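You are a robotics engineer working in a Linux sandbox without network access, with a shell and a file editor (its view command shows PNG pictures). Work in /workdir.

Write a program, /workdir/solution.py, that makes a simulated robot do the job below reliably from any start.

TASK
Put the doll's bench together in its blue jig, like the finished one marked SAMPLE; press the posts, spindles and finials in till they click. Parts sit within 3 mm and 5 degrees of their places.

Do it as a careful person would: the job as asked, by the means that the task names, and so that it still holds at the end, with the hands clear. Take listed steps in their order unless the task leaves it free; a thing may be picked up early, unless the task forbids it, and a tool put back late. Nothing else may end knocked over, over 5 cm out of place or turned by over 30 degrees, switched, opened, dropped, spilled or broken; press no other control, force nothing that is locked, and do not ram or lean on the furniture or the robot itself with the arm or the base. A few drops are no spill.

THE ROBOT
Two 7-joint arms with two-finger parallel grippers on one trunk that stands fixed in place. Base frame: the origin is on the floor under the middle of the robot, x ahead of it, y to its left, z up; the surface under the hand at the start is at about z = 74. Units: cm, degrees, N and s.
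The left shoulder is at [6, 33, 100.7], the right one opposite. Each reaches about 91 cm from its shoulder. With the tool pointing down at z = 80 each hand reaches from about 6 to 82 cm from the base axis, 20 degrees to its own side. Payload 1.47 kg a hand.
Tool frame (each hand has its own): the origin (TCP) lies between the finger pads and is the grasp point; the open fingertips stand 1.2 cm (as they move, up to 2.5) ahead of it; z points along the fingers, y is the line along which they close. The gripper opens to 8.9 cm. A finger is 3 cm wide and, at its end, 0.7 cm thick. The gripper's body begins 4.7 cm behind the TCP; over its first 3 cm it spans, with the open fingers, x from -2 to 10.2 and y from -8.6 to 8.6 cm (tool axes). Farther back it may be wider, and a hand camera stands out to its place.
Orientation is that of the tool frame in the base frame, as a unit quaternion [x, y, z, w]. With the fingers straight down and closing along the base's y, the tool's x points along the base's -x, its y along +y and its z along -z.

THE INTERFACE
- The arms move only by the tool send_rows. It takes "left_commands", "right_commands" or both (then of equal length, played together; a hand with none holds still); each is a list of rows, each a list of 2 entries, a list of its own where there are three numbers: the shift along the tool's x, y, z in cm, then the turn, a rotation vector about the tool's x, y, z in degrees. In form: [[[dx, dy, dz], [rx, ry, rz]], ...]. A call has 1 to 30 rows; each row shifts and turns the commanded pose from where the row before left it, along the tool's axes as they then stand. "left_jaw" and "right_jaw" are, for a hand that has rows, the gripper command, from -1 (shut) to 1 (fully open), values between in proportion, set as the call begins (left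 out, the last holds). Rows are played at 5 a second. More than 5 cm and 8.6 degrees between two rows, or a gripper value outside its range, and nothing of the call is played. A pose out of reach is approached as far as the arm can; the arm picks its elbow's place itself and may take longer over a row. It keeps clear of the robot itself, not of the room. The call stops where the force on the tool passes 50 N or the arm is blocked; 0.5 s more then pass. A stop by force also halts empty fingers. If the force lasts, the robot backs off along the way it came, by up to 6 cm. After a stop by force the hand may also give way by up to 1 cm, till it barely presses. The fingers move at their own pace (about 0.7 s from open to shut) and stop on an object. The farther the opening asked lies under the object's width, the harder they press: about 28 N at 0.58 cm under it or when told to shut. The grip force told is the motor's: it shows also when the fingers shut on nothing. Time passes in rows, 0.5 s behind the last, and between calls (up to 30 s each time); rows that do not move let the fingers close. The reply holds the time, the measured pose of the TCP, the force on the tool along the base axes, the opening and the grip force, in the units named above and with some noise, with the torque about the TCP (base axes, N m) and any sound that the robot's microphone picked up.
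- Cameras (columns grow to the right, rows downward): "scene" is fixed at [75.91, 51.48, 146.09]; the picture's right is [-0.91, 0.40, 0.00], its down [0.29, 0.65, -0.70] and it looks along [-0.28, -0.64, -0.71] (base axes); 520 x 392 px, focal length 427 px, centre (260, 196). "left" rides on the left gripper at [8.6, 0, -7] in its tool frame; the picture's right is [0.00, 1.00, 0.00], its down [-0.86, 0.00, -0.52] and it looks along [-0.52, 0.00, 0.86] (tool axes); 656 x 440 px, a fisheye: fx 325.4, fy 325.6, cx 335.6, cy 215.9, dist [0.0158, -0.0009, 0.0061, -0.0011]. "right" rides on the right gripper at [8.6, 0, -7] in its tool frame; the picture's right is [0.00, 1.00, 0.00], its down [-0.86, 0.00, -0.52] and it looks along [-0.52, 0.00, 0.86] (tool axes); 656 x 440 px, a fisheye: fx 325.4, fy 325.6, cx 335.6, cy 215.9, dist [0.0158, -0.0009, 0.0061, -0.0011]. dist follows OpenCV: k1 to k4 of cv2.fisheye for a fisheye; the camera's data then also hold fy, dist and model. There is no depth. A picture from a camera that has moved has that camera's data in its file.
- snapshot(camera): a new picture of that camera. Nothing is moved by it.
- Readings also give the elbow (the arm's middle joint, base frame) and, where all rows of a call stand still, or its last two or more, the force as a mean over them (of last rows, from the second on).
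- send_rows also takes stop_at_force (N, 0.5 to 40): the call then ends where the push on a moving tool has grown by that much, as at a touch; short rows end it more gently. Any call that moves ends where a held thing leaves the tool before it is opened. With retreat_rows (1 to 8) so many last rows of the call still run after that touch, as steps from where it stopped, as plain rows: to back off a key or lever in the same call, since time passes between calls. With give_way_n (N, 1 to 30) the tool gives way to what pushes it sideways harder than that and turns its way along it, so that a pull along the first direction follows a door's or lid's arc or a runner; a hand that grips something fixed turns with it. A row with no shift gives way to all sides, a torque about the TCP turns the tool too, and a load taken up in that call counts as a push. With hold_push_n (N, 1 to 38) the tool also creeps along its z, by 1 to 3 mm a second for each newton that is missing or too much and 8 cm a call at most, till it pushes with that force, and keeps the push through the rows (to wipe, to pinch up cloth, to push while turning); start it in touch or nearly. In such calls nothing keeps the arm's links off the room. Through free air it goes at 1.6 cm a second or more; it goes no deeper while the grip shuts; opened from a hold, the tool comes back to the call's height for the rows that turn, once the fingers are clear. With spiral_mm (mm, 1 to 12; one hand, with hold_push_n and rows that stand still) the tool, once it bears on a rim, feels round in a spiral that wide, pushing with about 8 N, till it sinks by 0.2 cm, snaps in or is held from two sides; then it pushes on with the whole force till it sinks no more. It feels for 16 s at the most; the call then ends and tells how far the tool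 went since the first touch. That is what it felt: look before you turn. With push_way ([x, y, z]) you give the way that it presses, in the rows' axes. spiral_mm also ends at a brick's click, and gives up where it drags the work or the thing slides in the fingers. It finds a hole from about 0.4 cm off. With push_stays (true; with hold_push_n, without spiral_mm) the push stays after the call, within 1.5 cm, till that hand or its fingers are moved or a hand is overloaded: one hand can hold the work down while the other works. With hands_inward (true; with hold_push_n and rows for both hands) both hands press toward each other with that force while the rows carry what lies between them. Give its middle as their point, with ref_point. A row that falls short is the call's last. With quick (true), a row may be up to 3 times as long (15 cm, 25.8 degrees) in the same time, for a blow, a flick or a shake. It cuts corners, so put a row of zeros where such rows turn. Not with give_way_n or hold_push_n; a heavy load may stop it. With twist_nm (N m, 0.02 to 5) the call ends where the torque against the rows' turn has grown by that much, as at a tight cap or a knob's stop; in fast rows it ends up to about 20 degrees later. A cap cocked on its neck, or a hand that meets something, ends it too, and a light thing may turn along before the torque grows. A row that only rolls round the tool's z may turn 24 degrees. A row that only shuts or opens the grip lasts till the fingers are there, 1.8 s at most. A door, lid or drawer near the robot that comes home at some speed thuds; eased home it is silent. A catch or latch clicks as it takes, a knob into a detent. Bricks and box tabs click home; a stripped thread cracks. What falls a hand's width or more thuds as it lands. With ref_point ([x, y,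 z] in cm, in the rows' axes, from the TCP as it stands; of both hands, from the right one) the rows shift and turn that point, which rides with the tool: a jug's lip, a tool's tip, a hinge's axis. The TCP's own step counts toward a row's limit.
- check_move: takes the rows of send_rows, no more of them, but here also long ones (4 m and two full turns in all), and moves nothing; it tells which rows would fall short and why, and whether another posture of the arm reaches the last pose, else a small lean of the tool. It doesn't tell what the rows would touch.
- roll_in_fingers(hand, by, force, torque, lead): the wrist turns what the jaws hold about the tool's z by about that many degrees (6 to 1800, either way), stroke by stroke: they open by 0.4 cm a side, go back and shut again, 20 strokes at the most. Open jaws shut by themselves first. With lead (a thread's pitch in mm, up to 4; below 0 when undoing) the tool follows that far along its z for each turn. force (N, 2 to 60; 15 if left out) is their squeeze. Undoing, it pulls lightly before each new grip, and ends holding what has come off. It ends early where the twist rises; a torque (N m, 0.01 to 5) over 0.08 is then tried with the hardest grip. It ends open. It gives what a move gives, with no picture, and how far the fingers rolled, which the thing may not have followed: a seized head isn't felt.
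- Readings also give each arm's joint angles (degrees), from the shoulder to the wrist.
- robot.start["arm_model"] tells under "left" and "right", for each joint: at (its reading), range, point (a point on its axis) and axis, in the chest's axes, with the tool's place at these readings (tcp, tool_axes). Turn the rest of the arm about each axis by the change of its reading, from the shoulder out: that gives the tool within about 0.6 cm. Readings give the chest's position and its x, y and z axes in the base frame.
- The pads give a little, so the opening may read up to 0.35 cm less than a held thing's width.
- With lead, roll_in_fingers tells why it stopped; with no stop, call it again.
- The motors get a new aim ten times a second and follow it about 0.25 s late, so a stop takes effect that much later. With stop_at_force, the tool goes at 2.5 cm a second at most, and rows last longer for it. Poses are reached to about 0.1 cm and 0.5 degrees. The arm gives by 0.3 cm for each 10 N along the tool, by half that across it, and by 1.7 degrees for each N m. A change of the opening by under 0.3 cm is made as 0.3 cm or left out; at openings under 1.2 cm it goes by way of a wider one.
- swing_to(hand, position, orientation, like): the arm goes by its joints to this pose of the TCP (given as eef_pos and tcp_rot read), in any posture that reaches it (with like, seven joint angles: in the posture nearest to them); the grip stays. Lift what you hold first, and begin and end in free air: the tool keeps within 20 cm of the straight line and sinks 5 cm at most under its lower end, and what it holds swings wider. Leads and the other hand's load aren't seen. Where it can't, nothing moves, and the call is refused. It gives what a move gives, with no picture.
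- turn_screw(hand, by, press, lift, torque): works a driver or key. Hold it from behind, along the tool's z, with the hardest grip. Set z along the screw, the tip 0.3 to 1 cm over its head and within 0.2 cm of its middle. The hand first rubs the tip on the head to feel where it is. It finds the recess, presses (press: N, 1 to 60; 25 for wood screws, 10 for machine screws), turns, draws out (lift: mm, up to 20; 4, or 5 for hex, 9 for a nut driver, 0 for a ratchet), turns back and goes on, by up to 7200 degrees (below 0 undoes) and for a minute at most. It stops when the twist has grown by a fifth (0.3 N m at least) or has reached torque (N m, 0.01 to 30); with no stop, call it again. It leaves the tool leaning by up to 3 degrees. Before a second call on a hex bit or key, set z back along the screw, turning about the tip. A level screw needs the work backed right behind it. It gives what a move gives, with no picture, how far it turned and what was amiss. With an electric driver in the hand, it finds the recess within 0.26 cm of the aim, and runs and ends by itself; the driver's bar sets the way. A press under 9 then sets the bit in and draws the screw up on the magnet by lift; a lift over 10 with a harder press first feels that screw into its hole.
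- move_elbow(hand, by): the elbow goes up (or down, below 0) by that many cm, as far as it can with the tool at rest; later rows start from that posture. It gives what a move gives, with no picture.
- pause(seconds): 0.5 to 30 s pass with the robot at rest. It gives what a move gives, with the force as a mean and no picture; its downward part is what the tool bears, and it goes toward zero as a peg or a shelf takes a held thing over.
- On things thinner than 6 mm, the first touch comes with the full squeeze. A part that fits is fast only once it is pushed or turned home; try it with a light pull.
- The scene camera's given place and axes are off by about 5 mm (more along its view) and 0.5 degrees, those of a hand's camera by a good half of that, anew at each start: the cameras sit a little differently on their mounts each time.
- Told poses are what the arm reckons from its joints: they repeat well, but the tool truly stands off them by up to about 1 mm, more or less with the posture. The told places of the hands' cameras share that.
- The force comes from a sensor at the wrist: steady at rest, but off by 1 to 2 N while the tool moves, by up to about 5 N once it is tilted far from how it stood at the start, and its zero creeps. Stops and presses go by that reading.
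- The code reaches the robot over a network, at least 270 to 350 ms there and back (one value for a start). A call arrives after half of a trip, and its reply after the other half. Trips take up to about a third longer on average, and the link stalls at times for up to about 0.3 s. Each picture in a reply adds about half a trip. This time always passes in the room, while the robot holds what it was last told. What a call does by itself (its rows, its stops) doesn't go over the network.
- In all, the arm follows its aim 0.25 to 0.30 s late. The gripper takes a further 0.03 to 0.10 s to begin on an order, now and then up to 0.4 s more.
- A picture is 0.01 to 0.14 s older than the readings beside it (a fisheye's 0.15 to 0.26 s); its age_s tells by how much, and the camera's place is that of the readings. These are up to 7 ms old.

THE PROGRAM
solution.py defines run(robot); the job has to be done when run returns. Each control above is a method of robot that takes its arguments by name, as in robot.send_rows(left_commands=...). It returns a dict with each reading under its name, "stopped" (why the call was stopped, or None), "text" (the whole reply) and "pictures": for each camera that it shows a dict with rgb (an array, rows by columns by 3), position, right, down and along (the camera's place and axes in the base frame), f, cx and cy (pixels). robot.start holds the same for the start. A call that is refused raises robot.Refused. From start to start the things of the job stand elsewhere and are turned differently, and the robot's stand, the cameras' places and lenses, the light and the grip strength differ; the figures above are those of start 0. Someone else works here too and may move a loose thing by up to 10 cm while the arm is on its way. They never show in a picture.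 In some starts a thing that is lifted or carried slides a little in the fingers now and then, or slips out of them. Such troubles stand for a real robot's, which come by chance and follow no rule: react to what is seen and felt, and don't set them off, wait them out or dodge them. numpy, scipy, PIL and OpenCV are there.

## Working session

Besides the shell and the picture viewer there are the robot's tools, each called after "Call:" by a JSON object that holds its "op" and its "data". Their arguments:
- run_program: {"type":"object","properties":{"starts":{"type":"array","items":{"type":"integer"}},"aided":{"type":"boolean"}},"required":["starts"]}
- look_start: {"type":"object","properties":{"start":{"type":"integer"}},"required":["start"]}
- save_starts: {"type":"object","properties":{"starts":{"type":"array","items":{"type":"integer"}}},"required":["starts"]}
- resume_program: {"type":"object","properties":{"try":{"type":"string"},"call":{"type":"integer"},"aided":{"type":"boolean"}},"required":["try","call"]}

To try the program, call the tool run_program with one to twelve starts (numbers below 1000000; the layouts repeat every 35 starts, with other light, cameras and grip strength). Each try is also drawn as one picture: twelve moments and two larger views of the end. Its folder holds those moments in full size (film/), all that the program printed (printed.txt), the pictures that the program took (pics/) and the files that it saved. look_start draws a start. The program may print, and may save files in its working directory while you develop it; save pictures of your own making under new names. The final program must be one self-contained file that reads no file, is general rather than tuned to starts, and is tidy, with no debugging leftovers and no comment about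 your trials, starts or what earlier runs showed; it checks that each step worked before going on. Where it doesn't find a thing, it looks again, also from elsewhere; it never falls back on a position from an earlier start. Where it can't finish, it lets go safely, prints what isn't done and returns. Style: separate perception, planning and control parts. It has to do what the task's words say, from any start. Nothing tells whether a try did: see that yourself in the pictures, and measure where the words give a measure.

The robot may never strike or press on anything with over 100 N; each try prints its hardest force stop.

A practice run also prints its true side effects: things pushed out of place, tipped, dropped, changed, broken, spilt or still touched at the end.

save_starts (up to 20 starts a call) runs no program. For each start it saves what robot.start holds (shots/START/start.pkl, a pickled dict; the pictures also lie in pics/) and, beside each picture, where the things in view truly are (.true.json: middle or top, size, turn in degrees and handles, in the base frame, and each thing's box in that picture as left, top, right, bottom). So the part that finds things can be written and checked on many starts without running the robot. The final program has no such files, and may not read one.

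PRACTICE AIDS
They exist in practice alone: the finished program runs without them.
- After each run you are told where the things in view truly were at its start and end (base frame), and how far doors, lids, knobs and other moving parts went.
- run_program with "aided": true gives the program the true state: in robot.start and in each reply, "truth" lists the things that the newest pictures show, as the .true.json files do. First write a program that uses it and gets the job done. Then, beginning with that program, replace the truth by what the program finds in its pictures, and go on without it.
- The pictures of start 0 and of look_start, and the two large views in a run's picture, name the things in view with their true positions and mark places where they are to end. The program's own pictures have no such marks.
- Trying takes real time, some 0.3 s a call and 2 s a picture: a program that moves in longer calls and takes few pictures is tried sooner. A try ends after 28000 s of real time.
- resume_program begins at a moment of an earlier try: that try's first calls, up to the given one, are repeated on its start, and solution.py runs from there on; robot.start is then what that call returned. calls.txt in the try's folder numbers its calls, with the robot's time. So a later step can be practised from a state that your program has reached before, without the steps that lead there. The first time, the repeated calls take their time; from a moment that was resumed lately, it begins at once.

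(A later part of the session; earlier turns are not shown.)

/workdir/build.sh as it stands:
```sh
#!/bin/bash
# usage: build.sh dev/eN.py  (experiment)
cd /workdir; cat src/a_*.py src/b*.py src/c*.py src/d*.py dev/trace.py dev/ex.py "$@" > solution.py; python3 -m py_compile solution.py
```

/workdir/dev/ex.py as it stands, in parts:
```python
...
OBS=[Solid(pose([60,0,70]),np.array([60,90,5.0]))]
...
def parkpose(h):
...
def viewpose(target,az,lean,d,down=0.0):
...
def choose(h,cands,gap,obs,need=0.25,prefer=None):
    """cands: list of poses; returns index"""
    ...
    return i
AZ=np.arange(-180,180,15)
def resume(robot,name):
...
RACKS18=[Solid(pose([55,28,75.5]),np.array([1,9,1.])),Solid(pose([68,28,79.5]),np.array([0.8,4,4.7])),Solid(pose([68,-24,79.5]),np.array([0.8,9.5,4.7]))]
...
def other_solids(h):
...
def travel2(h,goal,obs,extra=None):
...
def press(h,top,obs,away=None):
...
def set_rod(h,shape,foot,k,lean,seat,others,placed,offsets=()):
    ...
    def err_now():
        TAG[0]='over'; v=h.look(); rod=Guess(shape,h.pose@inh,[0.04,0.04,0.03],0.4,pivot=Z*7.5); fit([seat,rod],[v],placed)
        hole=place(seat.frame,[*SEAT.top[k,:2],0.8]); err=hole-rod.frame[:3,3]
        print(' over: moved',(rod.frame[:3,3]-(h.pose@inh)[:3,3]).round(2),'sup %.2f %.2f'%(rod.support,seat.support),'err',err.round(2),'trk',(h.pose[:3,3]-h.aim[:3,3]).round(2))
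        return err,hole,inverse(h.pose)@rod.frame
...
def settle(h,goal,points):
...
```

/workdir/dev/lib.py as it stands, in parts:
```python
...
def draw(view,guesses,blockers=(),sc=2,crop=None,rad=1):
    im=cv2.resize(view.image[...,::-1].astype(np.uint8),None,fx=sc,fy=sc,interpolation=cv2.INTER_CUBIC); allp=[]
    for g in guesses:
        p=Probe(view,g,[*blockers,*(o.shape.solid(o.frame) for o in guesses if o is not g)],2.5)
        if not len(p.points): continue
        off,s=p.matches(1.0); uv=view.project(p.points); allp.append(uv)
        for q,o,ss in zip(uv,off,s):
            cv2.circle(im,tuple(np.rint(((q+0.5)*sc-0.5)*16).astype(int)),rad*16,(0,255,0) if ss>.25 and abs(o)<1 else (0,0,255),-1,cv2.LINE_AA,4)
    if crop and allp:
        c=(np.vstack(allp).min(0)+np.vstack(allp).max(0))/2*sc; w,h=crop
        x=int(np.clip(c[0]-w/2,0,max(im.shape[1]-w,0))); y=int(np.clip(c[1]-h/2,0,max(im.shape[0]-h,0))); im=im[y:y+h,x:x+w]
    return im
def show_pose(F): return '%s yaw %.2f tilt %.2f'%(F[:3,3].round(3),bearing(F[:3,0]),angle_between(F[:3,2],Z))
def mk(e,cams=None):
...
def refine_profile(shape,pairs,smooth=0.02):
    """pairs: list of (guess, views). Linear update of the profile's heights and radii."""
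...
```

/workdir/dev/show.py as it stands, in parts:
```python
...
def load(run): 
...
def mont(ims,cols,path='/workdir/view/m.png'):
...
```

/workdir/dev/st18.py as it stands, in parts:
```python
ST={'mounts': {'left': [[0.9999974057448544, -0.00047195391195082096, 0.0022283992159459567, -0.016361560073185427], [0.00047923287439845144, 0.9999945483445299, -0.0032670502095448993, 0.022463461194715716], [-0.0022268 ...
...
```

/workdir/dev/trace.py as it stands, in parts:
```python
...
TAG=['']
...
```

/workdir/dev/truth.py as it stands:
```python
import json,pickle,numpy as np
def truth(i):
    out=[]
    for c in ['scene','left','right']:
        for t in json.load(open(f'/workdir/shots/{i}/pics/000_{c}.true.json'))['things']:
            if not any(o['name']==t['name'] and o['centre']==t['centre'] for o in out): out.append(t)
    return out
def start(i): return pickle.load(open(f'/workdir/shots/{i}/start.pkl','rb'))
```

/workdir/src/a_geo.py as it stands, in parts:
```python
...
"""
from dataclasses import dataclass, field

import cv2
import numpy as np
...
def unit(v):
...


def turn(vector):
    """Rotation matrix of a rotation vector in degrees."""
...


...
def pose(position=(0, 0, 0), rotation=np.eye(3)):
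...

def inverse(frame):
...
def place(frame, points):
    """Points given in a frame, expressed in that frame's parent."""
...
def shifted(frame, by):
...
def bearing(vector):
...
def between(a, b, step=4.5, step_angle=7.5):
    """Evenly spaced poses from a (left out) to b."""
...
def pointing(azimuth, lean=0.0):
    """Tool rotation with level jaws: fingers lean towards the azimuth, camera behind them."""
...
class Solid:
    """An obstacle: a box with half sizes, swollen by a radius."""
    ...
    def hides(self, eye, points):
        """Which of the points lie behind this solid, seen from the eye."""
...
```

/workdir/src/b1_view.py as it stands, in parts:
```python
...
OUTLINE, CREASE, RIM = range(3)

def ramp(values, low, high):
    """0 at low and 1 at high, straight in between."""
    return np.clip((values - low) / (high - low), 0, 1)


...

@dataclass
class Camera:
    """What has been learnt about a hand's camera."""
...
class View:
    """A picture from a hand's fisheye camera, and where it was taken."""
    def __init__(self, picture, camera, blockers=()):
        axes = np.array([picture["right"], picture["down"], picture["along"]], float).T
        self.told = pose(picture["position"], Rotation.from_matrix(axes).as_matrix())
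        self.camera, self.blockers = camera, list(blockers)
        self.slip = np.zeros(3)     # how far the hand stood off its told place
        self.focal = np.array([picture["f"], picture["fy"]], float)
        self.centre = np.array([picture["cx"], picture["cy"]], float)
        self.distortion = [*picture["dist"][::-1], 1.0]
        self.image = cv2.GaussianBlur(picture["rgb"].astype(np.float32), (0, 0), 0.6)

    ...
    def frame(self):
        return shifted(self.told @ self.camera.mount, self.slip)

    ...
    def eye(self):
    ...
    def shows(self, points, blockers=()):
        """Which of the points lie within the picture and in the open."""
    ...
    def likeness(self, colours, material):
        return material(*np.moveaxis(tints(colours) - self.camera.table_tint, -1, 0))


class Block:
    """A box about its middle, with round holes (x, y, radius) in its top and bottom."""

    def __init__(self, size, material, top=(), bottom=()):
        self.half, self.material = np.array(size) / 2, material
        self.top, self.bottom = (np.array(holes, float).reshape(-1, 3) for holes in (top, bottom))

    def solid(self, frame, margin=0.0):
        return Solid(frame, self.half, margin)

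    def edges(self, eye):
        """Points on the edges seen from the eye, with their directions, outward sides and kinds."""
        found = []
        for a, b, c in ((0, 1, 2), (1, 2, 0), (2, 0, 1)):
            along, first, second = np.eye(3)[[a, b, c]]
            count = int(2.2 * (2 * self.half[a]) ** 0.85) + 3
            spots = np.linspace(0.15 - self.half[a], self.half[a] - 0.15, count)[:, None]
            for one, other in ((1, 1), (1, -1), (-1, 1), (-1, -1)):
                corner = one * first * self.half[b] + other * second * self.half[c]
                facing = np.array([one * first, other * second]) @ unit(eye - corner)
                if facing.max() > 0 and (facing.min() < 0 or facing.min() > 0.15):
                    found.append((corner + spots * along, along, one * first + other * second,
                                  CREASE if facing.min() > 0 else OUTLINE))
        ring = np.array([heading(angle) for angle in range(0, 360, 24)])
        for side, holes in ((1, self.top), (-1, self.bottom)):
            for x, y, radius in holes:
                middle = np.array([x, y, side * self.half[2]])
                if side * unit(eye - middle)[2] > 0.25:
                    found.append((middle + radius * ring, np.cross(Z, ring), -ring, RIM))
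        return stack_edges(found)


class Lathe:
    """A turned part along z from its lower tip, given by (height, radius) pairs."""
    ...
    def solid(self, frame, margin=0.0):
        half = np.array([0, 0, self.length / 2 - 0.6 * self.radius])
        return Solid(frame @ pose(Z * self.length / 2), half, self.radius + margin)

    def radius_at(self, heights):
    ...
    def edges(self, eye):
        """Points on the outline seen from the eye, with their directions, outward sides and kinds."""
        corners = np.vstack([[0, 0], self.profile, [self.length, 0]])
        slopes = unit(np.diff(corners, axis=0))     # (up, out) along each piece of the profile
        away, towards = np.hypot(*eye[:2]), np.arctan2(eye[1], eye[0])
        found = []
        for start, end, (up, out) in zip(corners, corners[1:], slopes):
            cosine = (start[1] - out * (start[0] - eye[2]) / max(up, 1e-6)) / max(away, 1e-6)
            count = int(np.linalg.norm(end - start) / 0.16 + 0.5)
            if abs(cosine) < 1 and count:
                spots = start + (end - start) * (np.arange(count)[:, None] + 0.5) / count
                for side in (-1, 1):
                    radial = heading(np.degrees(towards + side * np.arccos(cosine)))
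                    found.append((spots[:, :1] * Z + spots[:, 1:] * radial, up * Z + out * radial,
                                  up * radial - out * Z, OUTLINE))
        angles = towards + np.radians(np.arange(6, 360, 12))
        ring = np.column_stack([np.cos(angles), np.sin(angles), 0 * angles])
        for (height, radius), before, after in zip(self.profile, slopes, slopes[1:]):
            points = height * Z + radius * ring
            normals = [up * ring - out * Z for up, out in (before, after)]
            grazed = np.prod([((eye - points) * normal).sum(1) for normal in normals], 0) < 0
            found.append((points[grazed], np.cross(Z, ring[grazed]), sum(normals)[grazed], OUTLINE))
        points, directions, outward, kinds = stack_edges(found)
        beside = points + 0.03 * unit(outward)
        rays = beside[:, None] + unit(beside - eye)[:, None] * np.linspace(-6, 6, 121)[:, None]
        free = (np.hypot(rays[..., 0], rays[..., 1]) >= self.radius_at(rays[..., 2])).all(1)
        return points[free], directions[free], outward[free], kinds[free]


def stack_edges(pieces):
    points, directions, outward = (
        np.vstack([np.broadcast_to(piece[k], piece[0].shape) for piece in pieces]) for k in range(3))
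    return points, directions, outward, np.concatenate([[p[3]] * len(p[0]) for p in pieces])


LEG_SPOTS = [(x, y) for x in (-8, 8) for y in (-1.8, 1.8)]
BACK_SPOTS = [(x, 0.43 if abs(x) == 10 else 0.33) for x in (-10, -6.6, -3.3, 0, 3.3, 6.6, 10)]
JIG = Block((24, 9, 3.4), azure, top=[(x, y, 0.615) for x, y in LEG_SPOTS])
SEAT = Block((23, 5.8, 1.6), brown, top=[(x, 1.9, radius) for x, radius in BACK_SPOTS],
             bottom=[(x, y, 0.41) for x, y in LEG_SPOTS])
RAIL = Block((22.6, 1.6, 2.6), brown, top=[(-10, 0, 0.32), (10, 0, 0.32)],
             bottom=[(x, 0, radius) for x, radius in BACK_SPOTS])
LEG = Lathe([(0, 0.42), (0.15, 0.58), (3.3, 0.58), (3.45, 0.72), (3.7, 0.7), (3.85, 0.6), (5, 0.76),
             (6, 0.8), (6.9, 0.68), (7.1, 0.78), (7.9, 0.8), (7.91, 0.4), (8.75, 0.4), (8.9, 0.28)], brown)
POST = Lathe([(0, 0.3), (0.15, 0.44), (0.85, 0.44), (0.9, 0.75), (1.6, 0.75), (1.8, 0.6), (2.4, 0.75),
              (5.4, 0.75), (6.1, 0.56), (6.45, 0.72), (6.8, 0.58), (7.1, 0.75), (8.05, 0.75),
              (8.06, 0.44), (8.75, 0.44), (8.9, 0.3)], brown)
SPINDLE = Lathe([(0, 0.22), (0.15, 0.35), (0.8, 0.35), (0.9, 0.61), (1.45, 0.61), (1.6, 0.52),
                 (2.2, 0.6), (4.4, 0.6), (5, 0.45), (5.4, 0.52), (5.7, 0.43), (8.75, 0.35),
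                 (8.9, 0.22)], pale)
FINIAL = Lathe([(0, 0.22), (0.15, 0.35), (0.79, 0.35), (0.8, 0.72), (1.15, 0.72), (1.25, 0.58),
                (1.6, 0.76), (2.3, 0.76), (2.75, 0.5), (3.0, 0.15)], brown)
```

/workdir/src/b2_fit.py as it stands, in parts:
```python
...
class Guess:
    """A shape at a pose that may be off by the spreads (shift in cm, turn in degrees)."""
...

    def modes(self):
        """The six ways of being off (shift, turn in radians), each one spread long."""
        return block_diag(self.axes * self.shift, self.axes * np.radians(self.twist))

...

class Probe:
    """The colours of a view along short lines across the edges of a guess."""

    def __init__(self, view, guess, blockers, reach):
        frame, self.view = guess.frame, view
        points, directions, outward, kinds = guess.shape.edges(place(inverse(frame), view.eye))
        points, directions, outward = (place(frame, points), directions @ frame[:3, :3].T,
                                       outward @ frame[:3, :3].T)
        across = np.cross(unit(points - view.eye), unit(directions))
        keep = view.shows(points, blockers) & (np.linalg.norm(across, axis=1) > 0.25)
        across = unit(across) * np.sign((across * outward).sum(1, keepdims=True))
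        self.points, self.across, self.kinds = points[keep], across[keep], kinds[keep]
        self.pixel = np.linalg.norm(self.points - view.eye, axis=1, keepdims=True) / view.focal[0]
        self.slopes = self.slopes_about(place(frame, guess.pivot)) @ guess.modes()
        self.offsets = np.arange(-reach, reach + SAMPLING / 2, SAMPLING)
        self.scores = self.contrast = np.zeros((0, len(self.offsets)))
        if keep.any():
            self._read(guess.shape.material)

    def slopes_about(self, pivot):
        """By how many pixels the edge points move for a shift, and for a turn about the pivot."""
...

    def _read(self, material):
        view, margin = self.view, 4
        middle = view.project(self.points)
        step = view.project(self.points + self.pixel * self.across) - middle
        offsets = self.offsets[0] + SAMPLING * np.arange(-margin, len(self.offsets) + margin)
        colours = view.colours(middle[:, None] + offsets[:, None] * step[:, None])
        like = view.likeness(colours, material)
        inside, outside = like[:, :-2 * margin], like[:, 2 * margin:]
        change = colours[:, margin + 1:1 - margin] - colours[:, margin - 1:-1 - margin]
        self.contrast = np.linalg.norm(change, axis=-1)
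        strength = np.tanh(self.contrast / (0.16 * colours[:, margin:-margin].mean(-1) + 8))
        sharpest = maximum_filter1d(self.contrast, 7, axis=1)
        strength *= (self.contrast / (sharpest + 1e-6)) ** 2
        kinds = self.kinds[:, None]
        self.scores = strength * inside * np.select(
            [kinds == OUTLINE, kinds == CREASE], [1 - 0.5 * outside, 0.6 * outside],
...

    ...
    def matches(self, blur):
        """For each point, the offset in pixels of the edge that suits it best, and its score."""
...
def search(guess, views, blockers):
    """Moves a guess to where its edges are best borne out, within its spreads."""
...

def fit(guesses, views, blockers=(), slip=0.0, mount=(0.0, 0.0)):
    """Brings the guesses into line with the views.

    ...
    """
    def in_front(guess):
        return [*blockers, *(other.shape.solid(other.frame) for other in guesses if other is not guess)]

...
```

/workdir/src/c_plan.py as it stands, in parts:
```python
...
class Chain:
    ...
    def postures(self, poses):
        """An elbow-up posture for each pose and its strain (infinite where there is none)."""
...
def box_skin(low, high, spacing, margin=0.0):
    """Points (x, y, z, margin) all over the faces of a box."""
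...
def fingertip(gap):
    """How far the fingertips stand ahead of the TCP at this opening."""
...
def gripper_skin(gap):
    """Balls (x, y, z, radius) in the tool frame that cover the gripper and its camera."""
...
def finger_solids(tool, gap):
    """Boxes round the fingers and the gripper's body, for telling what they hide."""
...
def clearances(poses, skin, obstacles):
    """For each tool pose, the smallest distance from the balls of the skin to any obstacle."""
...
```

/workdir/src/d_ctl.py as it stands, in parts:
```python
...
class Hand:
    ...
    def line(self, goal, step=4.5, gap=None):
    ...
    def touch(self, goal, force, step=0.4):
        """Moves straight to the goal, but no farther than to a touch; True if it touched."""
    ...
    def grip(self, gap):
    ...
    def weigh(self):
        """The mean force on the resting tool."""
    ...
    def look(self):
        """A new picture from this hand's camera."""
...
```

```bash
cd /workdir; tail -1 runs/016_start18/printed.txt | sed 's/^ST \(.*\)/ST.update(\1)/' >> dev/st18.py; tail -1 runs/016_start18/calls.txt; cd dev; cat > t6.py <<'EOF'
from lib import *
exec(open('st18.py').read())
L=[e for e in load(16) if e['tag']=='row']; print(len(L)); ims=[]
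POST.profile=np.array([(0,0.3),(0.12,0.42),(1.05,0.42),(1.06,0.72),(1.3,0.75),(1.6,0.72),(1.8,0.6),(2.1,0.68),(2.5,0.75),(4,0.75),(5.4,0.75),(5.75,0.66),(6.1,0.56),(6.45,0.72),(6.8,0.58),(7.1,0.75),(8.05,0.75),(8.06,0.42),(8.78,0.42),(8.9,0.3)])
SPINDLE.profile=np.array([(0,0.2),(0.12,0.32),(1.05,0.32),(1.06,0.58),(1.3,0.6),(1.5,0.58),(1.7,0.5),(2.2,0.58),(3.3,0.6),(4.4,0.58),(5,0.45),(5.4,0.52),(5.7,0.43),(7,0.38),(8,0.33),(8.78,0.32),(8.9,0.2)])
data=[]
for e in L:
    v=mk(e); g=Guess(SEAT,np.array(ST['seat']),0.3,1.5)
    rods=[Guess(POST if abs(x)==10 else SPINDLE,g.frame@pose([x,1.9,-0.25])) for x,r in BACK_SPOTS]
    fit([g],[v],[r.shape.solid(r.frame) for r in rods]); fit([g],[v],[r.shape.solid(r.frame) for r in rods]); print(show_pose(g.frame),g.support,g.seen)
    rods=[Guess(POST if abs(x)==10 else SPINDLE,g.frame@pose([x,1.9,-0.25]),0.02,0.2) for x,r in BACK_SPOTS]
    v.blockers.append(SEAT.solid(g.frame)); data.append((v,g,rods))
for it in range(4):
    for shape in (POST,SPINDLE):
        pairs=[]
        for v,g,rods in data:
            for r in rods:
                if r.shape is shape and np.linalg.norm(r.frame[:3,3]+4*Z-v.eye)<17:
                    import copy; w=copy.copy(v); w.blockers=v.blockers+[o.shape.solid(o.frame) for o in rods if o is not r]; pairs.append((r,[w]))
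        refine_profile(shape,pairs)
print(POST.profile.round(2).tolist()); print(SPINDLE.profile.round(2).tolist())
mont([draw(v,rods,sc=1.6,crop=(800,560)) for v,g,rods in [data[i] for i in (0,1,3,5)]],2)
EOF
python3 t6.py
```

```text
380 849.2 s send_rows
6
[65.559  0.427 83.966] yaw -85.50 tilt 0.42 0.8867924528301887 53
[65.525  0.431 84.021] yaw -85.28 tilt 0.48 0.8260869565217391 23
[65.557  0.404 84.065] yaw -85.25 tilt 0.06 0.810126582278481 79
[65.576  0.354 83.984] yaw -85.30 tilt 0.14 0.9444444444444444 72
[65.596  0.377 84.057] yaw -85.10 tilt 0.58 0.8860759493670886 79
[65.665  0.586 83.708] yaw -85.15 tilt 0.28 0.8837209302325582 43
rms 1.07 0.88 568
rms 1.52 1.52 837
rms 0.98 0.9 601
rms 1.53 1.54 850
rms 0.95 0.92 627
rms 1.47 1.48 812
rms 0.93 0.92 622
rms 1.44 1.45 787
[[0.0, 0.3], [0.12, 0.42], [1.05, 0.42], [1.05, 0.74], [1.31, 0.75], [1.59, 0.7], [1.8, 0.6], [2.1, 0.69], [2.49, 0.74], [4.0, 0.74], [5.38, 0.72], [5.74, 0.61], [6.09, 0.58], [6.45, 0.73], [6.79, 0.58], [7.12, 0.61], [8.04, 0.7], [8.06, 0.43], [8.77, 0.45], [8.9, 0.32]]
[[0.0, 0.2], [0.12, 0.32], [1.05, 0.32], [1.08, 0.52], [1.29, 0.61], [1.49, 0.53], [1.7, 0.51], [2.2, 0.65], [3.3, 0.64], [4.42, 0.62], [5.0, 0.49], [5.39, 0.53], [5.7, 0.45], [7.0, 0.42], [7.99, 0.27], [8.77, 0.27], [8.9, 0.21]]
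```

View /workdir/view/m.png

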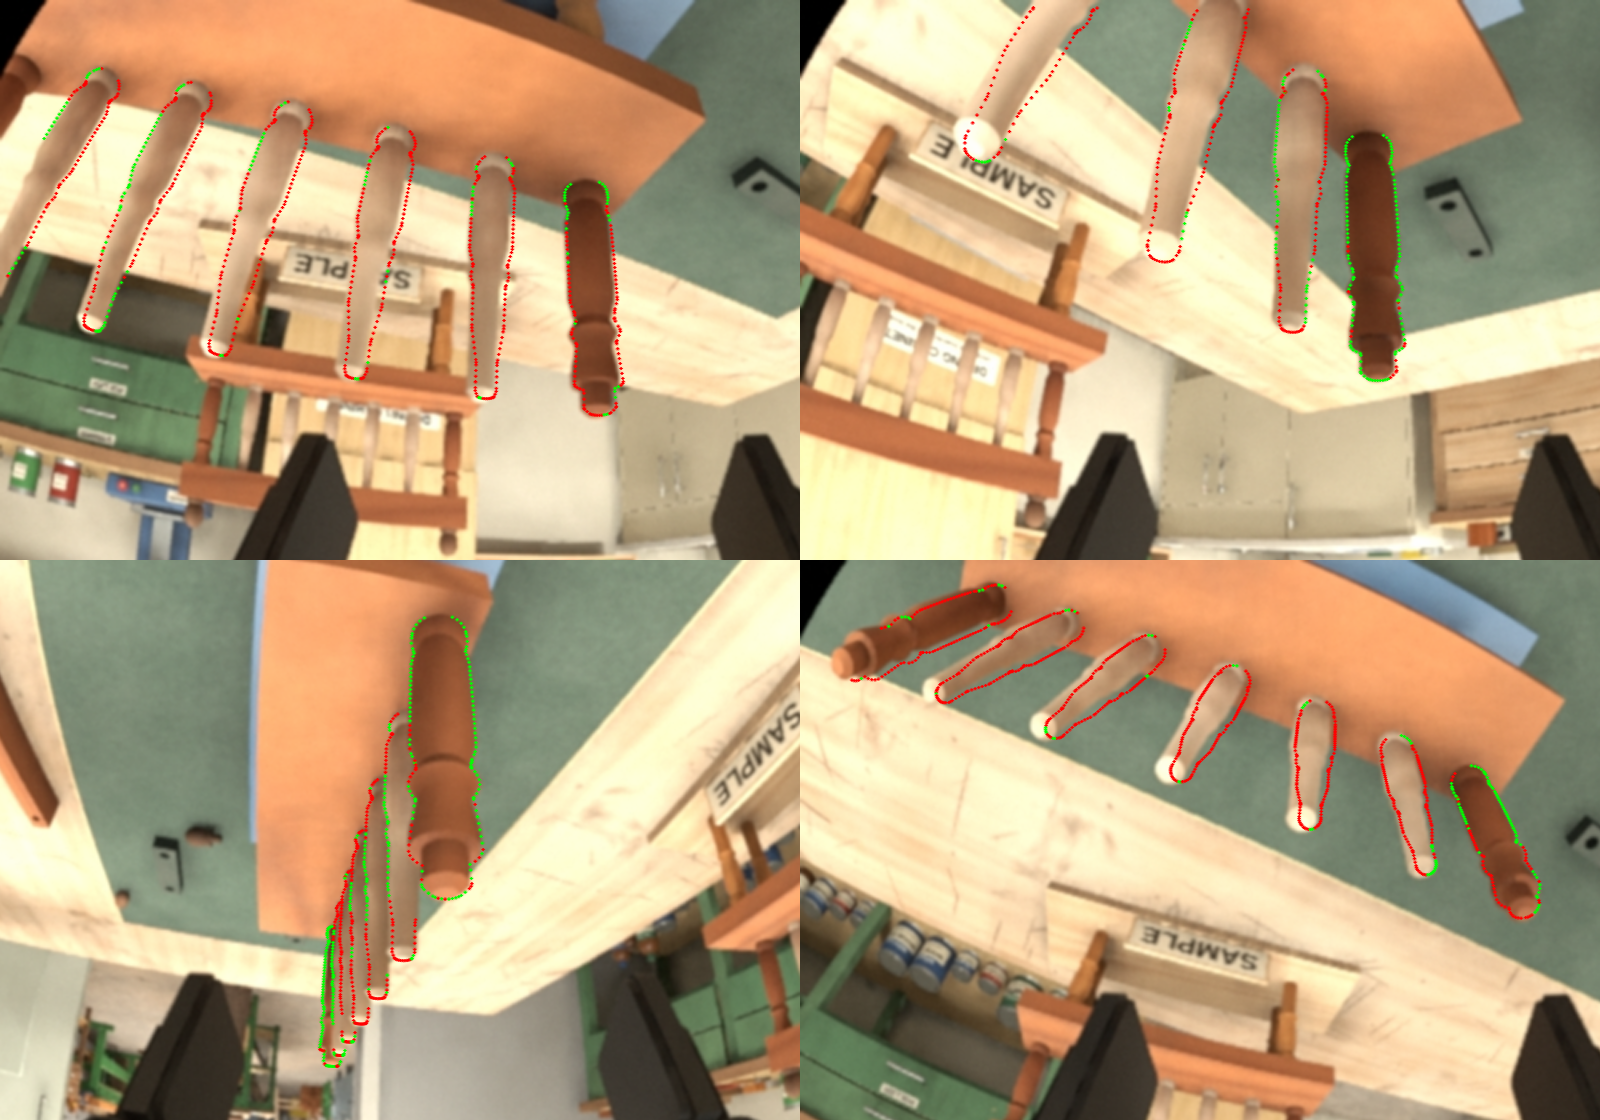

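```bash
cd /workdir; python3 - <<'EOF'
s=open('src/b1_view.py').read()
i=s.index('def ramp'); j=s.index('@dataclass\nclass Camera')
s=s[:i]+'''# Materials: least and most redness, and least and most blueness, counted from the table's.
BROWN = np.array([0.12, 2.0, -2.0, 0.1])
PALE = np.array([-0.1, 0.3, -0.4, 0.12])
BLUE = np.array([-2.0, -0.1, 0.17, 2.0])


def ramp(values, low, high):
    """0 at low and 1 at high, straight in between."""
    return np.clip((values - low) / (high - low), 0, 1)


def tints(colours):
    """Redness and blueness of colours, whatever their brightness."""
    logs = np.log(colours + 6.0)
    return logs[..., [0, 2]] - logs[..., [1]]


'''+s[j:]
s=s.replace('''        return material(*np.moveaxis(tints(colours) - self.camera.table_tint, -1, 0))
''','''        tint = tints(colours) - self.camera.table_tint
        inside = np.minimum(tint - material[..., 0::2], material[..., 1::2] - tint)
        return ramp(inside, -0.04, 0.04).prod(-1)
''')
s=s.replace("        return stack_edges(found)\n","        return Edges.of(found, self.material)\n")
s=s.replace('''        points, directions, outward, kinds = stack_edges(found)
        beside = points + 0.03 * unit(outward)
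''','''        edges = Edges.of(found, self.material)
        beside = edges.points + 0.03 * unit(edges.outward)
''')
s=s.replace('''        free = (np.hypot(rays[..., 0], rays[..., 1]) >= self.radius_at(rays[..., 2])).all(1)
        return points[free], directions[free], outward[free], kinds[free]
''','''        return edges.only((np.hypot(rays[..., 0], rays[..., 1]) >= self.radius_at(rays[..., 2])).all(1))
''')
i=s.index('def stack_edges'); j=s.index('LEG_SPOTS =')
s=s[:i]+'''class Group:
    """Shapes that stand at fixed places to one another, given as (shape, frame) pairs."""

    def __init__(self, members):
        self.members = members

    def solids(self, frame, margin=0.0):
        return [solid for shape, own in self.members for solid in shape.solids(frame @ own, margin)]

    def edges(self, eye):
        solids, found = self.solids(pose()), []
        for (shape, frame), own in zip(self.members, solids):
            edges = shape.edges(place(inverse(frame), eye)).placed(frame)
            hidden = [solid.hides(eye, edges.points) for solid in solids if solid is not own]
            found.append(edges.only(~np.any(hidden, 0)) if hidden else edges)
        return Edges(*map(np.concatenate, zip(*found)))


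'''+s[j:]
s=s.replace('class Block:','''class Edges(NamedTuple):
    """Points on the edges of a shape, as they show from some place."""
    points: np.ndarray
    directions: np.ndarray
    outward: np.ndarray
    kinds: np.ndarray
    materials: np.ndarray

    @staticmethod
    def of(pieces, material):
        """From pieces (points, direction, outward side, kind)."""
        vectors = [np.vstack([np.broadcast_to(piece[k], piece[0].shape) for piece in pieces])
                   for k in range(3)]
        kinds = np.concatenate([[piece[3]] * len(piece[0]) for piece in pieces])
        return Edges(*vectors, kinds, np.tile(material, (len(kinds), 1)))

    def only(self, which):
        return Edges(*(column[which] for column in self))

    def placed(self, frame):
        return self._replace(points=place(frame, self.points), outward=self.outward @ frame[:3, :3].T,
                             directions=self.directions @ frame[:3, :3].T)


class Block:''')
s=s.replace('''    def solid(self, frame, margin=0.0):
        return Solid(frame, self.half, margin)
''','''    def solids(self, frame, margin=0.0):
        return [Solid(frame, self.half, margin)]
''')
s=s.replace('''    def solid(self, frame, margin=0.0):
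        half =''','''    def solids(self, frame, margin=0.0):
        half =''').replace("return Solid(frame @ pose(Z * self.length / 2), half, self.radius + margin)","return [Solid(frame @ pose(Z * self.length / 2), half, self.radius + margin)]")
s=s.replace('''        """Points on the edges seen from the eye, with their directions, outward sides and kinds."""\n''','').replace('''        """Points on the outline seen from the eye, with their directions, outward sides and kinds."""\n''','')
s=s.replace(' brown',' BROWN').replace(' pale)',' PALE)').replace(' azure,',' BLUE,')
open('src/b1_view.py','w').write(s)
s=open('src/b2_fit.py').read()
i=s.index('        frame, self.view = guess.frame'); j=s.index('        self.pixel =')
s=s[:i]+'''        frame, self.view = guess.frame, view
        edges = guess.shape.edges(place(inverse(frame), view.eye)).placed(frame)
        across = np.cross(unit(edges.points - view.eye), unit(edges.directions))
        keep = view.shows(edges.points, blockers) & (np.linalg.norm(across, axis=1) > 0.25)
        across = unit(across) * np.sign((across * edges.outward).sum(1, keepdims=True))
        self.points, self.across, self.kinds = edges.points[keep], across[keep], edges.kinds[keep]
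'''+s[j:]
s=s.replace("self._read(guess.shape.material)","self._read(edges.materials[keep, None])").replace("def _read(self, material)","def _read(self, materials)").replace("view.likeness(colours, material)","view.likeness(colours, materials)")
s=s.replace("return [*blockers, *(other.shape.solid(other.frame) for other in guesses if other is not guess)]","return sum((other.solids() for other in guesses if other is not guess), list(blockers))")
s=s.replace('''    def modes(self):''','''    def solids(self, margin=0.0):
        return self.shape.solids(self.frame, margin)

    def modes(self):''')
open('src/b2_fit.py','w').write(s)
s=open('src/a_geo.py').read()
s=s.replace("from dataclasses import dataclass, field\n","from dataclasses import dataclass, field\nfrom typing import NamedTuple\n"); open('src/a_geo.py','w').write(s)
s=open('dev/lib.py').read()
s=s.replace("[*blockers,*(o.shape.solid(o.frame) for o in guesses if o is not g)]","sum((o.solids() for o in guesses if o is not g),list(blockers))")
s+="Block.solid=Lathe.solid=lambda s,f,m=0: s.solids(f,m)[0]\n"
open('dev/lib.py','w').write(s)
open('dev/ex.py','a').write("Block.solid=Lathe.solid=lambda s,f,m=0: s.solids(f,m)[0]\n")
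EOF
cd dev; cat > t6.py <<'EOF'
from lib import *
import copy
exec(open('st18.py').read())
L=[e for e in load(16) if e['tag']=='row']; ims=[]
POST.profile=np.array([(0,0.3),(0.12,0.42),(1.05,0.42),(1.06,0.72),(1.3,0.75),(1.6,0.72),(1.8,0.6),(2.1,0.68),(2.5,0.75),(4,0.75),(5.4,0.75),(5.75,0.66),(6.1,0.56),(6.45,0.72),(6.8,0.58),(7.1,0.72),(8.05,0.72),(8.06,0.42),(8.78,0.42),(8.9,0.3)])
SPINDLE.profile=np.array([(0,0.2),(0.12,0.32),(1.05,0.32),(1.06,0.58),(1.3,0.6),(1.5,0.58),(1.7,0.5),(2.2,0.58),(3.3,0.6),(4.4,0.58),(5,0.45),(5.4,0.52),(5.7,0.43),(7,0.38),(8,0.33),(8.78,0.32),(8.9,0.2)])
LEG.profile=np.array([(0,0.42),(0.15,0.58),(3.3,0.58),(3.31,0.68),(3.5,0.72),(3.85,0.6),(4.4,0.69),(5,0.76),(5.8,0.8),(6.4,0.76),(6.85,0.68),(7.1,0.78),(7.8,0.78),(7.81,0.39),(8.75,0.39),(8.9,0.28)])
B=Group([(SEAT,pose())]+[(POST if abs(x)==10 else SPINDLE,pose([x,1.9,-0.25])) for x,r in BACK_SPOTS])
data=[(mk(e),Guess(B,np.array(ST['seat']),0.3,1.5)) for e in L]
L8=load(8); cams={'left':Camera(),'right':Camera()}; cams['right'].mount=pose([-0.281,0.101,0.378],turn([-0.176,0.011,0.073])); side=[]
for shape,own,idx,at,z in ((LEG,0,(2,4),(55,11),75.0),(POST,5,(7,9),(68,15),75.2),(SPINDLE,10,(12,14),(68,-25.5),75.2)):
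    s=L8[own]['cam']; F=L8[idx[0]]['T'][s]@inverse(L8[own]['T'][s])@pose([*at,z])
    for i in idx: side.append((Guess(shape,F,0.3,2,pivot=Z*4.5),[View(L8[i]['pic'],cams[L8[i]['cam']])]))
J=Group([(JIG,pose())]+[(LEG,pose([x,y,-1.3])) for x,y in LEG_SPOTS[:]])
dj=[(mk(e),Guess(J,np.array(ST['jig']),0.3,1.5)) for e in load(11) if e['tag']=='done'][-1:]
for it in range(6):
    for v,g in data+dj: fit([g],[v]); g.shift,g.twist=0.1,0.5
    for g,V in side: fit([g],V); g.shift,g.twist=0.1,1
    for shape in (POST,SPINDLE,LEG):
        pairs=[p for p in side if p[0].shape is shape]
        for v,g in data+dj:
            S=g.solids()
            for (sh,F),own in zip(g.shape.members,S):
                if sh is shape and np.linalg.norm((g.frame@F)[:3,3]+4*Z-v.eye)<17:
                    w=copy.copy(v); w.blockers=v.blockers+[o for o in S if o is not own]; pairs.append((Guess(sh,g.frame@F),[w]))
        refine_profile(shape,pairs)
for v,g in data+dj: print(show_pose(g.frame),g.support,g.seen)
for g,V in side: print(g.support)
for s in (POST,SPINDLE,LEG): print(s.profile.round(2).tolist())
mont([draw(v,[g],sc=1.6,crop=(800,560)) for v,g in [data[i] for i in (0,1,3,5)]],2)
EOF
python3 t6.py | tail -19
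```

```text
rms 0.37 0.37 926
rms 0.46 0.45 1338
rms 0.49 0.47 373
[65.562  0.338 84.006] yaw -85.06 tilt 0.27 0.7936507936507936 819
[65.546  0.38  83.993] yaw -85.13 tilt 0.21 0.8225806451612904 496
[65.571  0.378 84.048] yaw -85.10 tilt 0.35 0.8317214700193424 1034
[65.593  0.384 84.032] yaw -85.20 tilt 0.13 0.75 680
[65.598  0.384 84.064] yaw -85.17 tilt 0.10 0.6207407407407407 675
[65.565  0.375 84.001] yaw -85.12 tilt 0.14 0.8828633405639913 922
[65.541  0.3   76.646] yaw 94.65 tilt 0.08 0.8841121495327103 535
0.948051948051948
0.8421052631578947
0.9342105263157895
0.9342105263157895
0.7567567567567568
0.8040540540540541
[[-0.0, 0.28], [0.17, 0.44], [1.05, 0.47], [1.05, 0.74], [1.34, 0.76], [1.57, 0.67], [1.8, 0.6], [2.12, 0.69], [2.44, 0.74], [4.0, 0.74], [5.32, 0.73], [5.76, 0.6], [6.07, 0.56], [6.44, 0.73], [6.83, 0.55], [7.17, 0.61], [8.01, 0.7], [8.08, 0.44], [8.73, 0.44], [8.9, 0.3]]
[[0.0, 0.17], [0.11, 0.33], [1.05, 0.35], [1.05, 0.59], [1.3, 0.6], [1.49, 0.58], [1.66, 0.54], [2.15, 0.6], [3.3, 0.6], [4.41, 0.6], [5.01, 0.45], [5.34, 0.52], [5.68, 0.42], [7.0, 0.38], [8.0, 0.35], [8.75, 0.35], [8.9, 0.23]]
[[0.0, 0.41], [0.19, 0.59], [3.28, 0.6], [3.29, 0.65], [3.49, 0.75], [3.81, 0.59], [4.4, 0.67], [5.0, 0.75], [5.84, 0.81], [6.38, 0.73], [6.84, 0.58], [7.12, 0.79], [7.81, 0.75], [7.81, 0.41], [8.71, 0.38], [8.9, 0.22]]
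```

View /workdir/view/m.png

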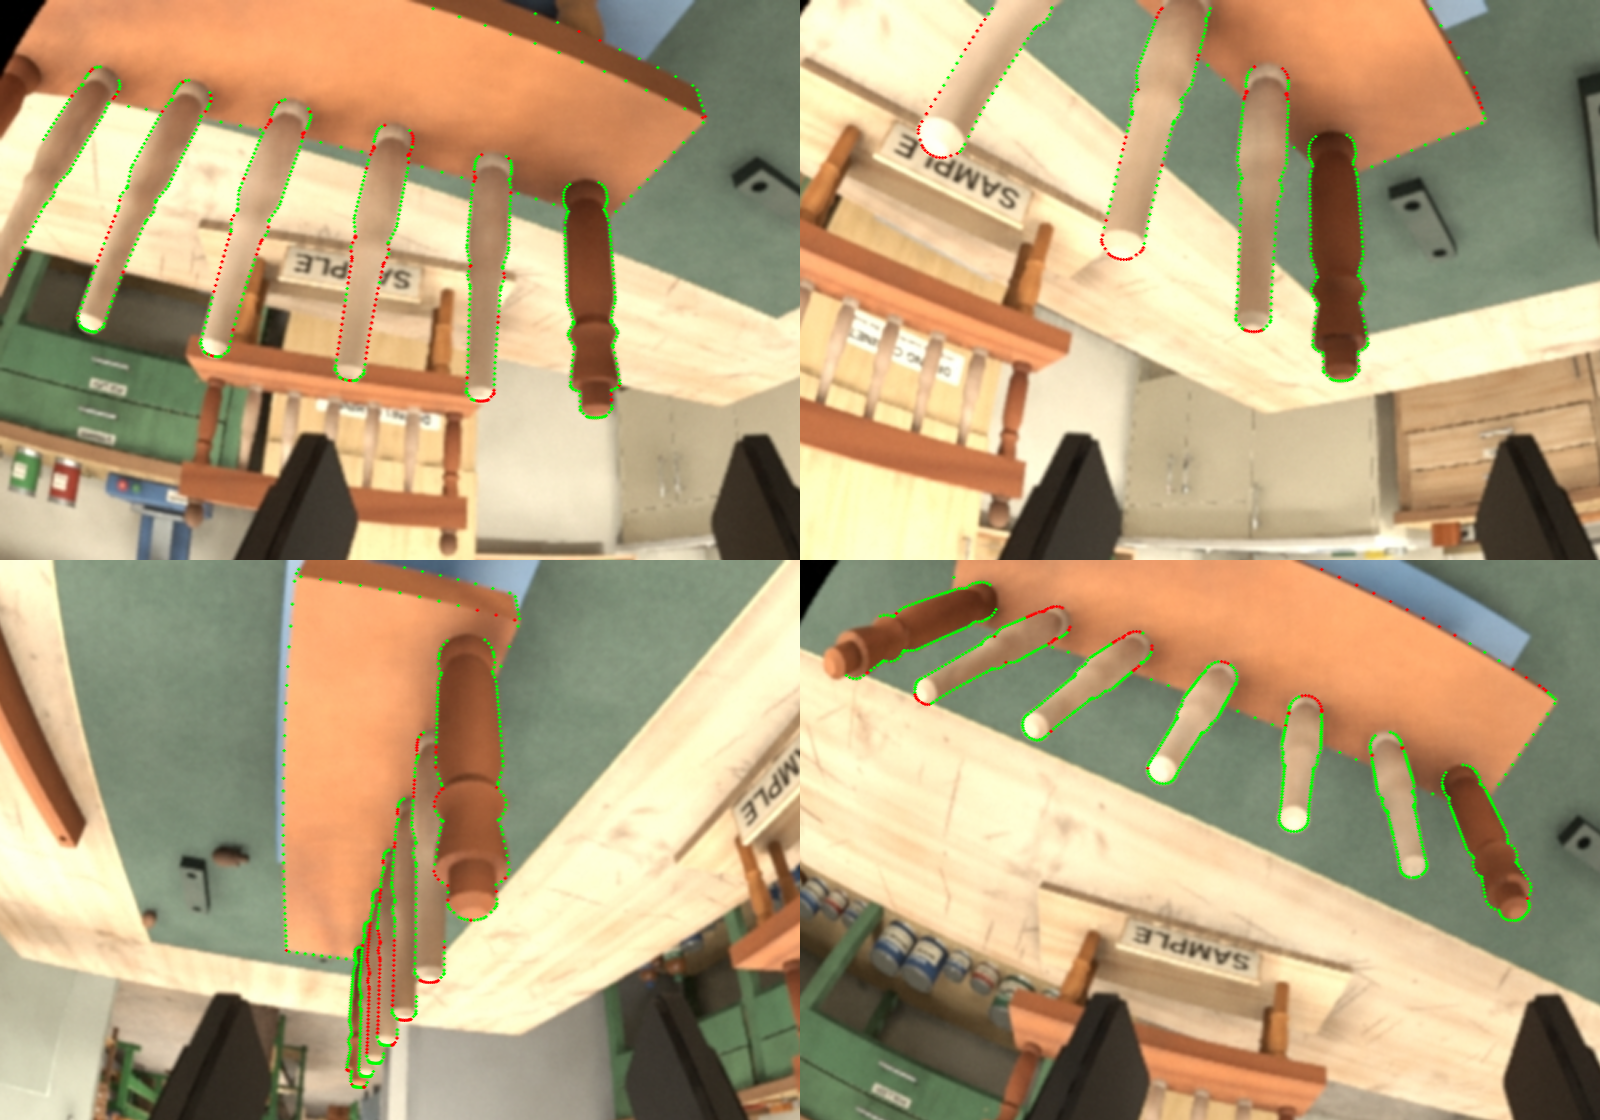

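```bash
cd /workdir; python3 - <<'EOF'
s=open('src/b1_view.py').read()
i=s.index('LEG = Lathe'); j=s.index('FINIAL = Lathe')
s=s[:i]+'''LEG = Lathe([(0, 0.41), (0.19, 0.59), (3.28, 0.6), (3.29, 0.65), (3.49, 0.75), (3.81, 0.59),
             (5.0, 0.75), (5.84, 0.81), (6.38, 0.73), (6.84, 0.6), (7.12, 0.78), (7.8, 0.76),
             (7.81, 0.4), (8.72, 0.39), (8.9, 0.22)], BROWN)
POST = Lathe([(0, 0.28), (0.17, 0.44), (1.04, 0.45), (1.05, 0.74), (1.34, 0.75), (1.8, 0.6),
              (2.12, 0.69), (2.44, 0.74), (5.32, 0.73), (5.76, 0.6), (6.07, 0.56), (6.44, 0.73),
              (6.83, 0.55), (8.04, 0.7), (8.05, 0.44), (8.73, 0.44), (8.9, 0.3)], BROWN)
SPINDLE = Lathe([(0, 0.19), (0.13, 0.34), (1.04, 0.35), (1.05, 0.59), (1.4, 0.6), (1.66, 0.54),
                 (2.15, 0.6), (4.41, 0.6), (5.01, 0.45), (5.34, 0.52), (5.68, 0.42), (8.0, 0.35),
                 (8.76, 0.35), (8.9, 0.22)], PALE)
'''+s[j:]
s=s.replace("        self.slip = np.zeros(3)     # how far the hand stood off its told place\n","        self.correction = pose()    # how far the arm stood off its told place\n        self.slack = (0.0, 0.0)     # by how much (cm, degrees) a fit may correct that\n")
s=s.replace("return shifted(self.told @ self.camera.mount, self.slip)","return self.correction @ self.told @ self.camera.mount")
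open('src/b1_view.py','w').write(s)
s=open('src/b2_fit.py').read()
i=s.index('def fit(')
s=s[:i]+'''def fit(guesses, views, blockers=(), mount=(0.0, 0.0)):
    """Brings the guesses into line with the views.

    Each view may give way by its slack. With mount (cm, degrees) the place of the camera on its
    hand is corrected as well.
    """
    def in_front(guess):
        return sum((other.solids() for other in guesses if other is not guess), list(blockers))

    # The unknowns, in units of their spreads: six for each guess, each view and the mount, and
    # one for each guess by which blur makes its outline seem wider or narrower.
    count = len(guesses) + len(views) + 1
    size, camera = 6 * count + len(guesses), views[0].camera
    total = np.zeros(size)
    for g, guess in enumerate(guesses):
        total[6 * g:6 * g + 6] = search(guess, views, in_front(guess))
    for reach, blur in ((4, 2.5), (3, 1.5), (2.5, 1.0), (2.5, 1.0)):
        pieces = [(np.zeros((0, size)), [], [], [])]
        for (g, guess), (v, view) in product(enumerate(guesses), enumerate(views, len(guesses))):
            probe = Probe(view, guess, in_front(guess), reach)
            if len(probe.points):
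                block, own = np.zeros((len(probe.points), size)), -probe.slopes_about(view.eye)
                block[:, 6 * g:6 * g + 6] = probe.slopes
                block[:, 6 * v:6 * v + 6] = own @ modes(*view.slack)
                block[:, 6 * count - 6:6 * count] = own @ modes(*mount, view.frame[:3, :3])
                block[:, 6 * count + g] = 0.15 * (probe.kinds == OUTLINE)
                pieces.append((block, *probe.matches(blur), [g] * len(block)))
        rows, offsets, scores, owners = map(np.concatenate, zip(*pieces))
        total[6 * count:] = 0
        step = np.zeros(size)
        for _ in range(6):
            weights = scores / (1 + ((offsets - rows @ step) / (0.6 * blur)) ** 2) ** 2
            step = np.linalg.solve(rows.T * weights @ rows + np.eye(size),
                                   rows.T * weights @ offsets - total)
        total += step
        amounts = step[:6 * count].reshape(count, 6)
        borne_out = (scores > 0.25) & (np.abs(offsets - rows @ step) < 1.0)
        for g, guess in enumerate(guesses):
            guess.move(amounts[g])
            guess.seen = int((owners == g).sum())
            guess.support = borne_out[owners == g].sum() / max(guess.seen, 1)
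        for view, own in zip(views, amounts[len(guesses):]):
            view.correction = motion(modes(*view.slack) @ own, view.eye) @ view.correction
        camera.mount = camera.mount @ motion(modes(*mount) @ amounts[-1], np.zeros(3))


def register(view, guess, blockers=()):
    """Corrects a view from the other hand so that it agrees on the guess; False if it can't."""
    own = replace(guess, shift=0.3, twist=0.8)
    fit([own], [view], blockers)
    view.correction = guess.frame @ inverse(own.frame) @ view.correction
    view.slack = (0.2, 0.5)
    return own.support > 0.5 and own.seen > 60


'''
s=s.replace('''@dataclass
class Guess:''','''def modes(shift, twist, axes=np.eye(3)):
    """The six ways of being off (shift, turn in radians), as columns one spread long."""
    return block_diag(axes * shift, axes * np.radians(twist))


def motion(step, pivot):
    """The move by a step (shift, turn in radians about the pivot)."""
    rotation = turn(np.degrees(step[3:]))
    return pose(pivot + step[:3] - rotation @ pivot, rotation)


@dataclass
class Guess:''')
i=s.index('    def modes(self):'); j=s.index('class Probe')
s=s[:i]+'''    def modes(self):
        return modes(self.shift, self.twist, self.axes)

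    def move(self, amounts):
        self.frame = motion(self.modes() @ amounts, place(self.frame, self.pivot)) @ self.frame


'''+s[j:]
open('src/b2_fit.py','w').write(s)
s=open('src/a_geo.py').read()
s=s.replace("from dataclasses import dataclass, field\n","from dataclasses import dataclass, field, replace\nfrom itertools import product\n"); open('src/a_geo.py','w').write(s)
EOF
cat > dev/e10.py <<'EOF'
def watch(o,h,point,obs,dirs):
    C=[(a,l,d) for a in dirs for l in (25,10,-10) for d in (20,24)]
    G=[viewpose(point,a,l,d,0.3) for a,l,d in C]
    i=choose(o,G,8.9,obs+other_solids(o),2.0,[abs(l-25)/30+d/20 for a,l,d in C]); print('watch',C[i]); o.grip(8.9); travel2(o,G[i],obs)
def measure(h,o,part,hold,bench,pivot):
    TAG[0]='own'; v=h.look(); TAG[0]='obs'; w=o.look(); w.blockers+=finger_solids(h.pose,h.gap)
    g=Guess(part,h.pose@inverse(hold),[0.25,0.06,0.25],[1,3,1],axes=h.pose[:3,:3],pivot=pivot)
    fit([bench],[v],g.solids(0.2)); g1=replace(g); fit([g1],[v]); b1=bench.frame
    ok=register(w,bench,g.solids(0.2)); fit([bench,g],[v,w])
    print('  own sup %.2f'%g1.support,show_pose(inverse(b1)@g1.frame),'| both',ok,'%.2f %.2f'%(g.support,bench.support),show_pose(inverse(bench.frame)@g.frame),'| prior',show_pose(inverse(bench.frame)@h.pose@inverse(hold)))
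    return inverse(g.frame)@h.pose
def main(robot):
    global VERBOSE
    L,R,st=resume(robot,ST); VERBOSE=False
    jig=Guess(JIG,np.array(st['jig']))
    members=[(SEAT,pose())]+[(POST if abs(x)==10 else SPINDLE,pose([x,1.9,-0.25])) for x,r in BACK_SPOTS]
    bench=Guess(Group(members),np.array(st['seat']),0.25,0.7)
    OBS.extend([JIG.solid(jig.frame),Solid(bench.frame@pose(-Z*2.5),np.array([11.5,2.9,3.3]))]+RACKS18[:1]); obs=OBS+bench.solids()
    h,o=R,L; rail=Guess(RAIL,pose([42.7,-7.1,75.25],turn(Z*-82.8)),0.3,1); spot=pose([0,1.9,9.1])
    cands=[pose(np.array([dx,0,-0.6])-pointing(a,lean)@Z*fingertip(1.6),pointing(a,lean)) for a,dx in ((0,-2.5),(180,2.5)) for lean in (0,-10)]
    hold=min(cands,key=lambda c:h.chain.postures([rail.frame@c,bench.frame@spot@c])[1].sum()); print(hold.round(2))
    h.grip(4); travel2(h,shifted(rail.frame@hold,Z*10),obs); TAG[0]='rail'; V=[h.look()]; h.line(shifted(rail.frame@hold,Z*4)); V.append(h.look()); fit([rail],V); print(show_pose(rail.frame),rail.support)
    h.line(rail.frame@hold,1); f0=h.weigh(); h.grip(0); h.line(shifted(h.aim,Z*3),1); print('gap',h.gap,'weight',h.weigh()-f0)
    skin=box_skin(-RAIL.half,RAIL.half,1.0); skin[:,:3]=place(inverse(hold),skin[:,:3])
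    travel2(h,shifted(bench.frame@spot@hold,Z*3),obs,skin); h.line(shifted(bench.frame@spot@hold,Z*1.8))
    watch(o,h,place(bench.frame,[-4,1.9,6]),obs,(-60,-45,-30,-15,0))
    for k in range(2):
        hold=measure(h,o,RAIL,hold,bench,np.zeros(3)); goal=bench.frame@spot@hold
        if k==0: settle(h,shifted(goal,Z*1.1),place(inverse(hold),[[-10,0,-1.3],[10,0,-1.3]]))
    for F in (4,8):
        t=h.touch(shifted(goal,-Z*0.8),F,0.15); print('touch',t,(h.pose[2,3]-goal[2,3]).round(2),h.force.round(1),h.clicked)
    h.grip(3.4); h.line(shifted(h.aim,Z*4)); g=Guess(RAIL,bench.frame@spot,0.2,1); TAG[0]='obs'; w=o.look(); register(w,bench,g.solids()); fit([bench,g],[h.look(),w]); print('done',show_pose(inverse(bench.frame)@g.frame),g.support)
    bench.shape=Group(members+[(RAIL,spot)]); obs=OBS+bench.solids(); travel2(o,parkpose(o),obs)
    # finial at (58.3,-16.8), turned 6
    travel2(h,viewpose([58.3,-16.8,75.7],-90,0,16),obs); TAG[0]='finial'; V=[h.look()]; travel2(h,viewpose([58.3,-16.8,75.7],-60,-20,14),obs); V.append(h.look()); best=None
    for yaw in range(0,360,30):
        g=Guess(FINIAL,pose([58.3,-16.8,75.75],turn(Z*yaw)@turn(Y*90))@pose(-Z*1.5),[0.3,0.3,0.1],[2,2,12],pivot=Z*1.5); fit([g],V)
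        if best is None or g.support>best.support: best=g
    print('finial',best.frame[:3,3].round(2),best.frame[:3,2].round(2),best.support)
    az=bearing(-best.frame[:3,2]); head=place(best.frame,Z*1.8); C=[]
    for rot in [pointing(az,l) for l in (30,20,0)]+[pointing(az+180,l) for l in (-50,-30,0)]:
        for back in (2.2,2.0,1.8,1.6):
          for lift in (0,0.4,0.8):
            g=pose(head+lift*Z-rot@Z*back,rot)
            if clearances([g],gripper_skin(1.5),obs)[0]>0.08 and clearances([g],gripper_skin(3),obs)[0]>0.08 and np.isfinite(h.chain.postures([g])[1][0]): C.append(g)
    grasp=C[0]; print(len(C),show_pose(grasp),place(inverse(grasp),head).round(2)); hold=inverse(best.frame)@grasp
    h.grip(3); travel2(h,shifted(grasp,Z*4),obs); h.look(); h.line(grasp,1); h.look(); h.grip(0); print('gap',h.gap); h.line(shifted(h.aim,Z*3),1); h.look()
    spot=pose([10,1.9,10.4-0.8]); G=[bench.frame@spot@pose((0,0,0),turn(Z*a))@hold for a in AZ]; i=choose(h,G,2.6,obs,0.1); spot=spot@pose((0,0,0),turn(Z*AZ[i])); print(show_pose(G[i]))
    travel2(h,shifted(G[i],Z*3),obs); h.line(shifted(G[i],Z*1.5)); watch(o,h,place(bench.frame,[10,1.9,10]),obs,AZ)
    for k in range(2):
        hold=measure(h,o,FINIAL,hold,bench,Z*1.8); goal=bench.frame@spot@hold
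        if k==0: settle(h,shifted(goal,Z*1.0),place(inverse(hold),[[0,0,0]]))
    for F in (3,6):
        t=h.touch(shifted(goal,-Z*0.8),F,0.15); print('touch',t,(h.pose[2,3]-goal[2,3]).round(2),h.force.round(1),h.clicked)
    TAG[0]='in'; o.look(); h.grip(2.8); h.line(shifted(h.aim,Z*3)); o.look(); travel2(o,parkpose(o),obs)
    obs=obs+FINIAL.solids(bench.frame@spot); along=bench.frame[:3,0]
    g=globals()['hold'](o,place(bench.frame,[-5,1.9,10.4]),obs,-along)
    press(h,place(bench.frame@spot,Z*3.05),obs,along); o.aim=o.pose; o.line(shifted(g,Z*3)); travel2(h,parkpose(h),obs); travel2(o,parkpose(o),obs)
EOF
./build.sh dev/st18.py dev/e10.py
```

```text
(no output)
```

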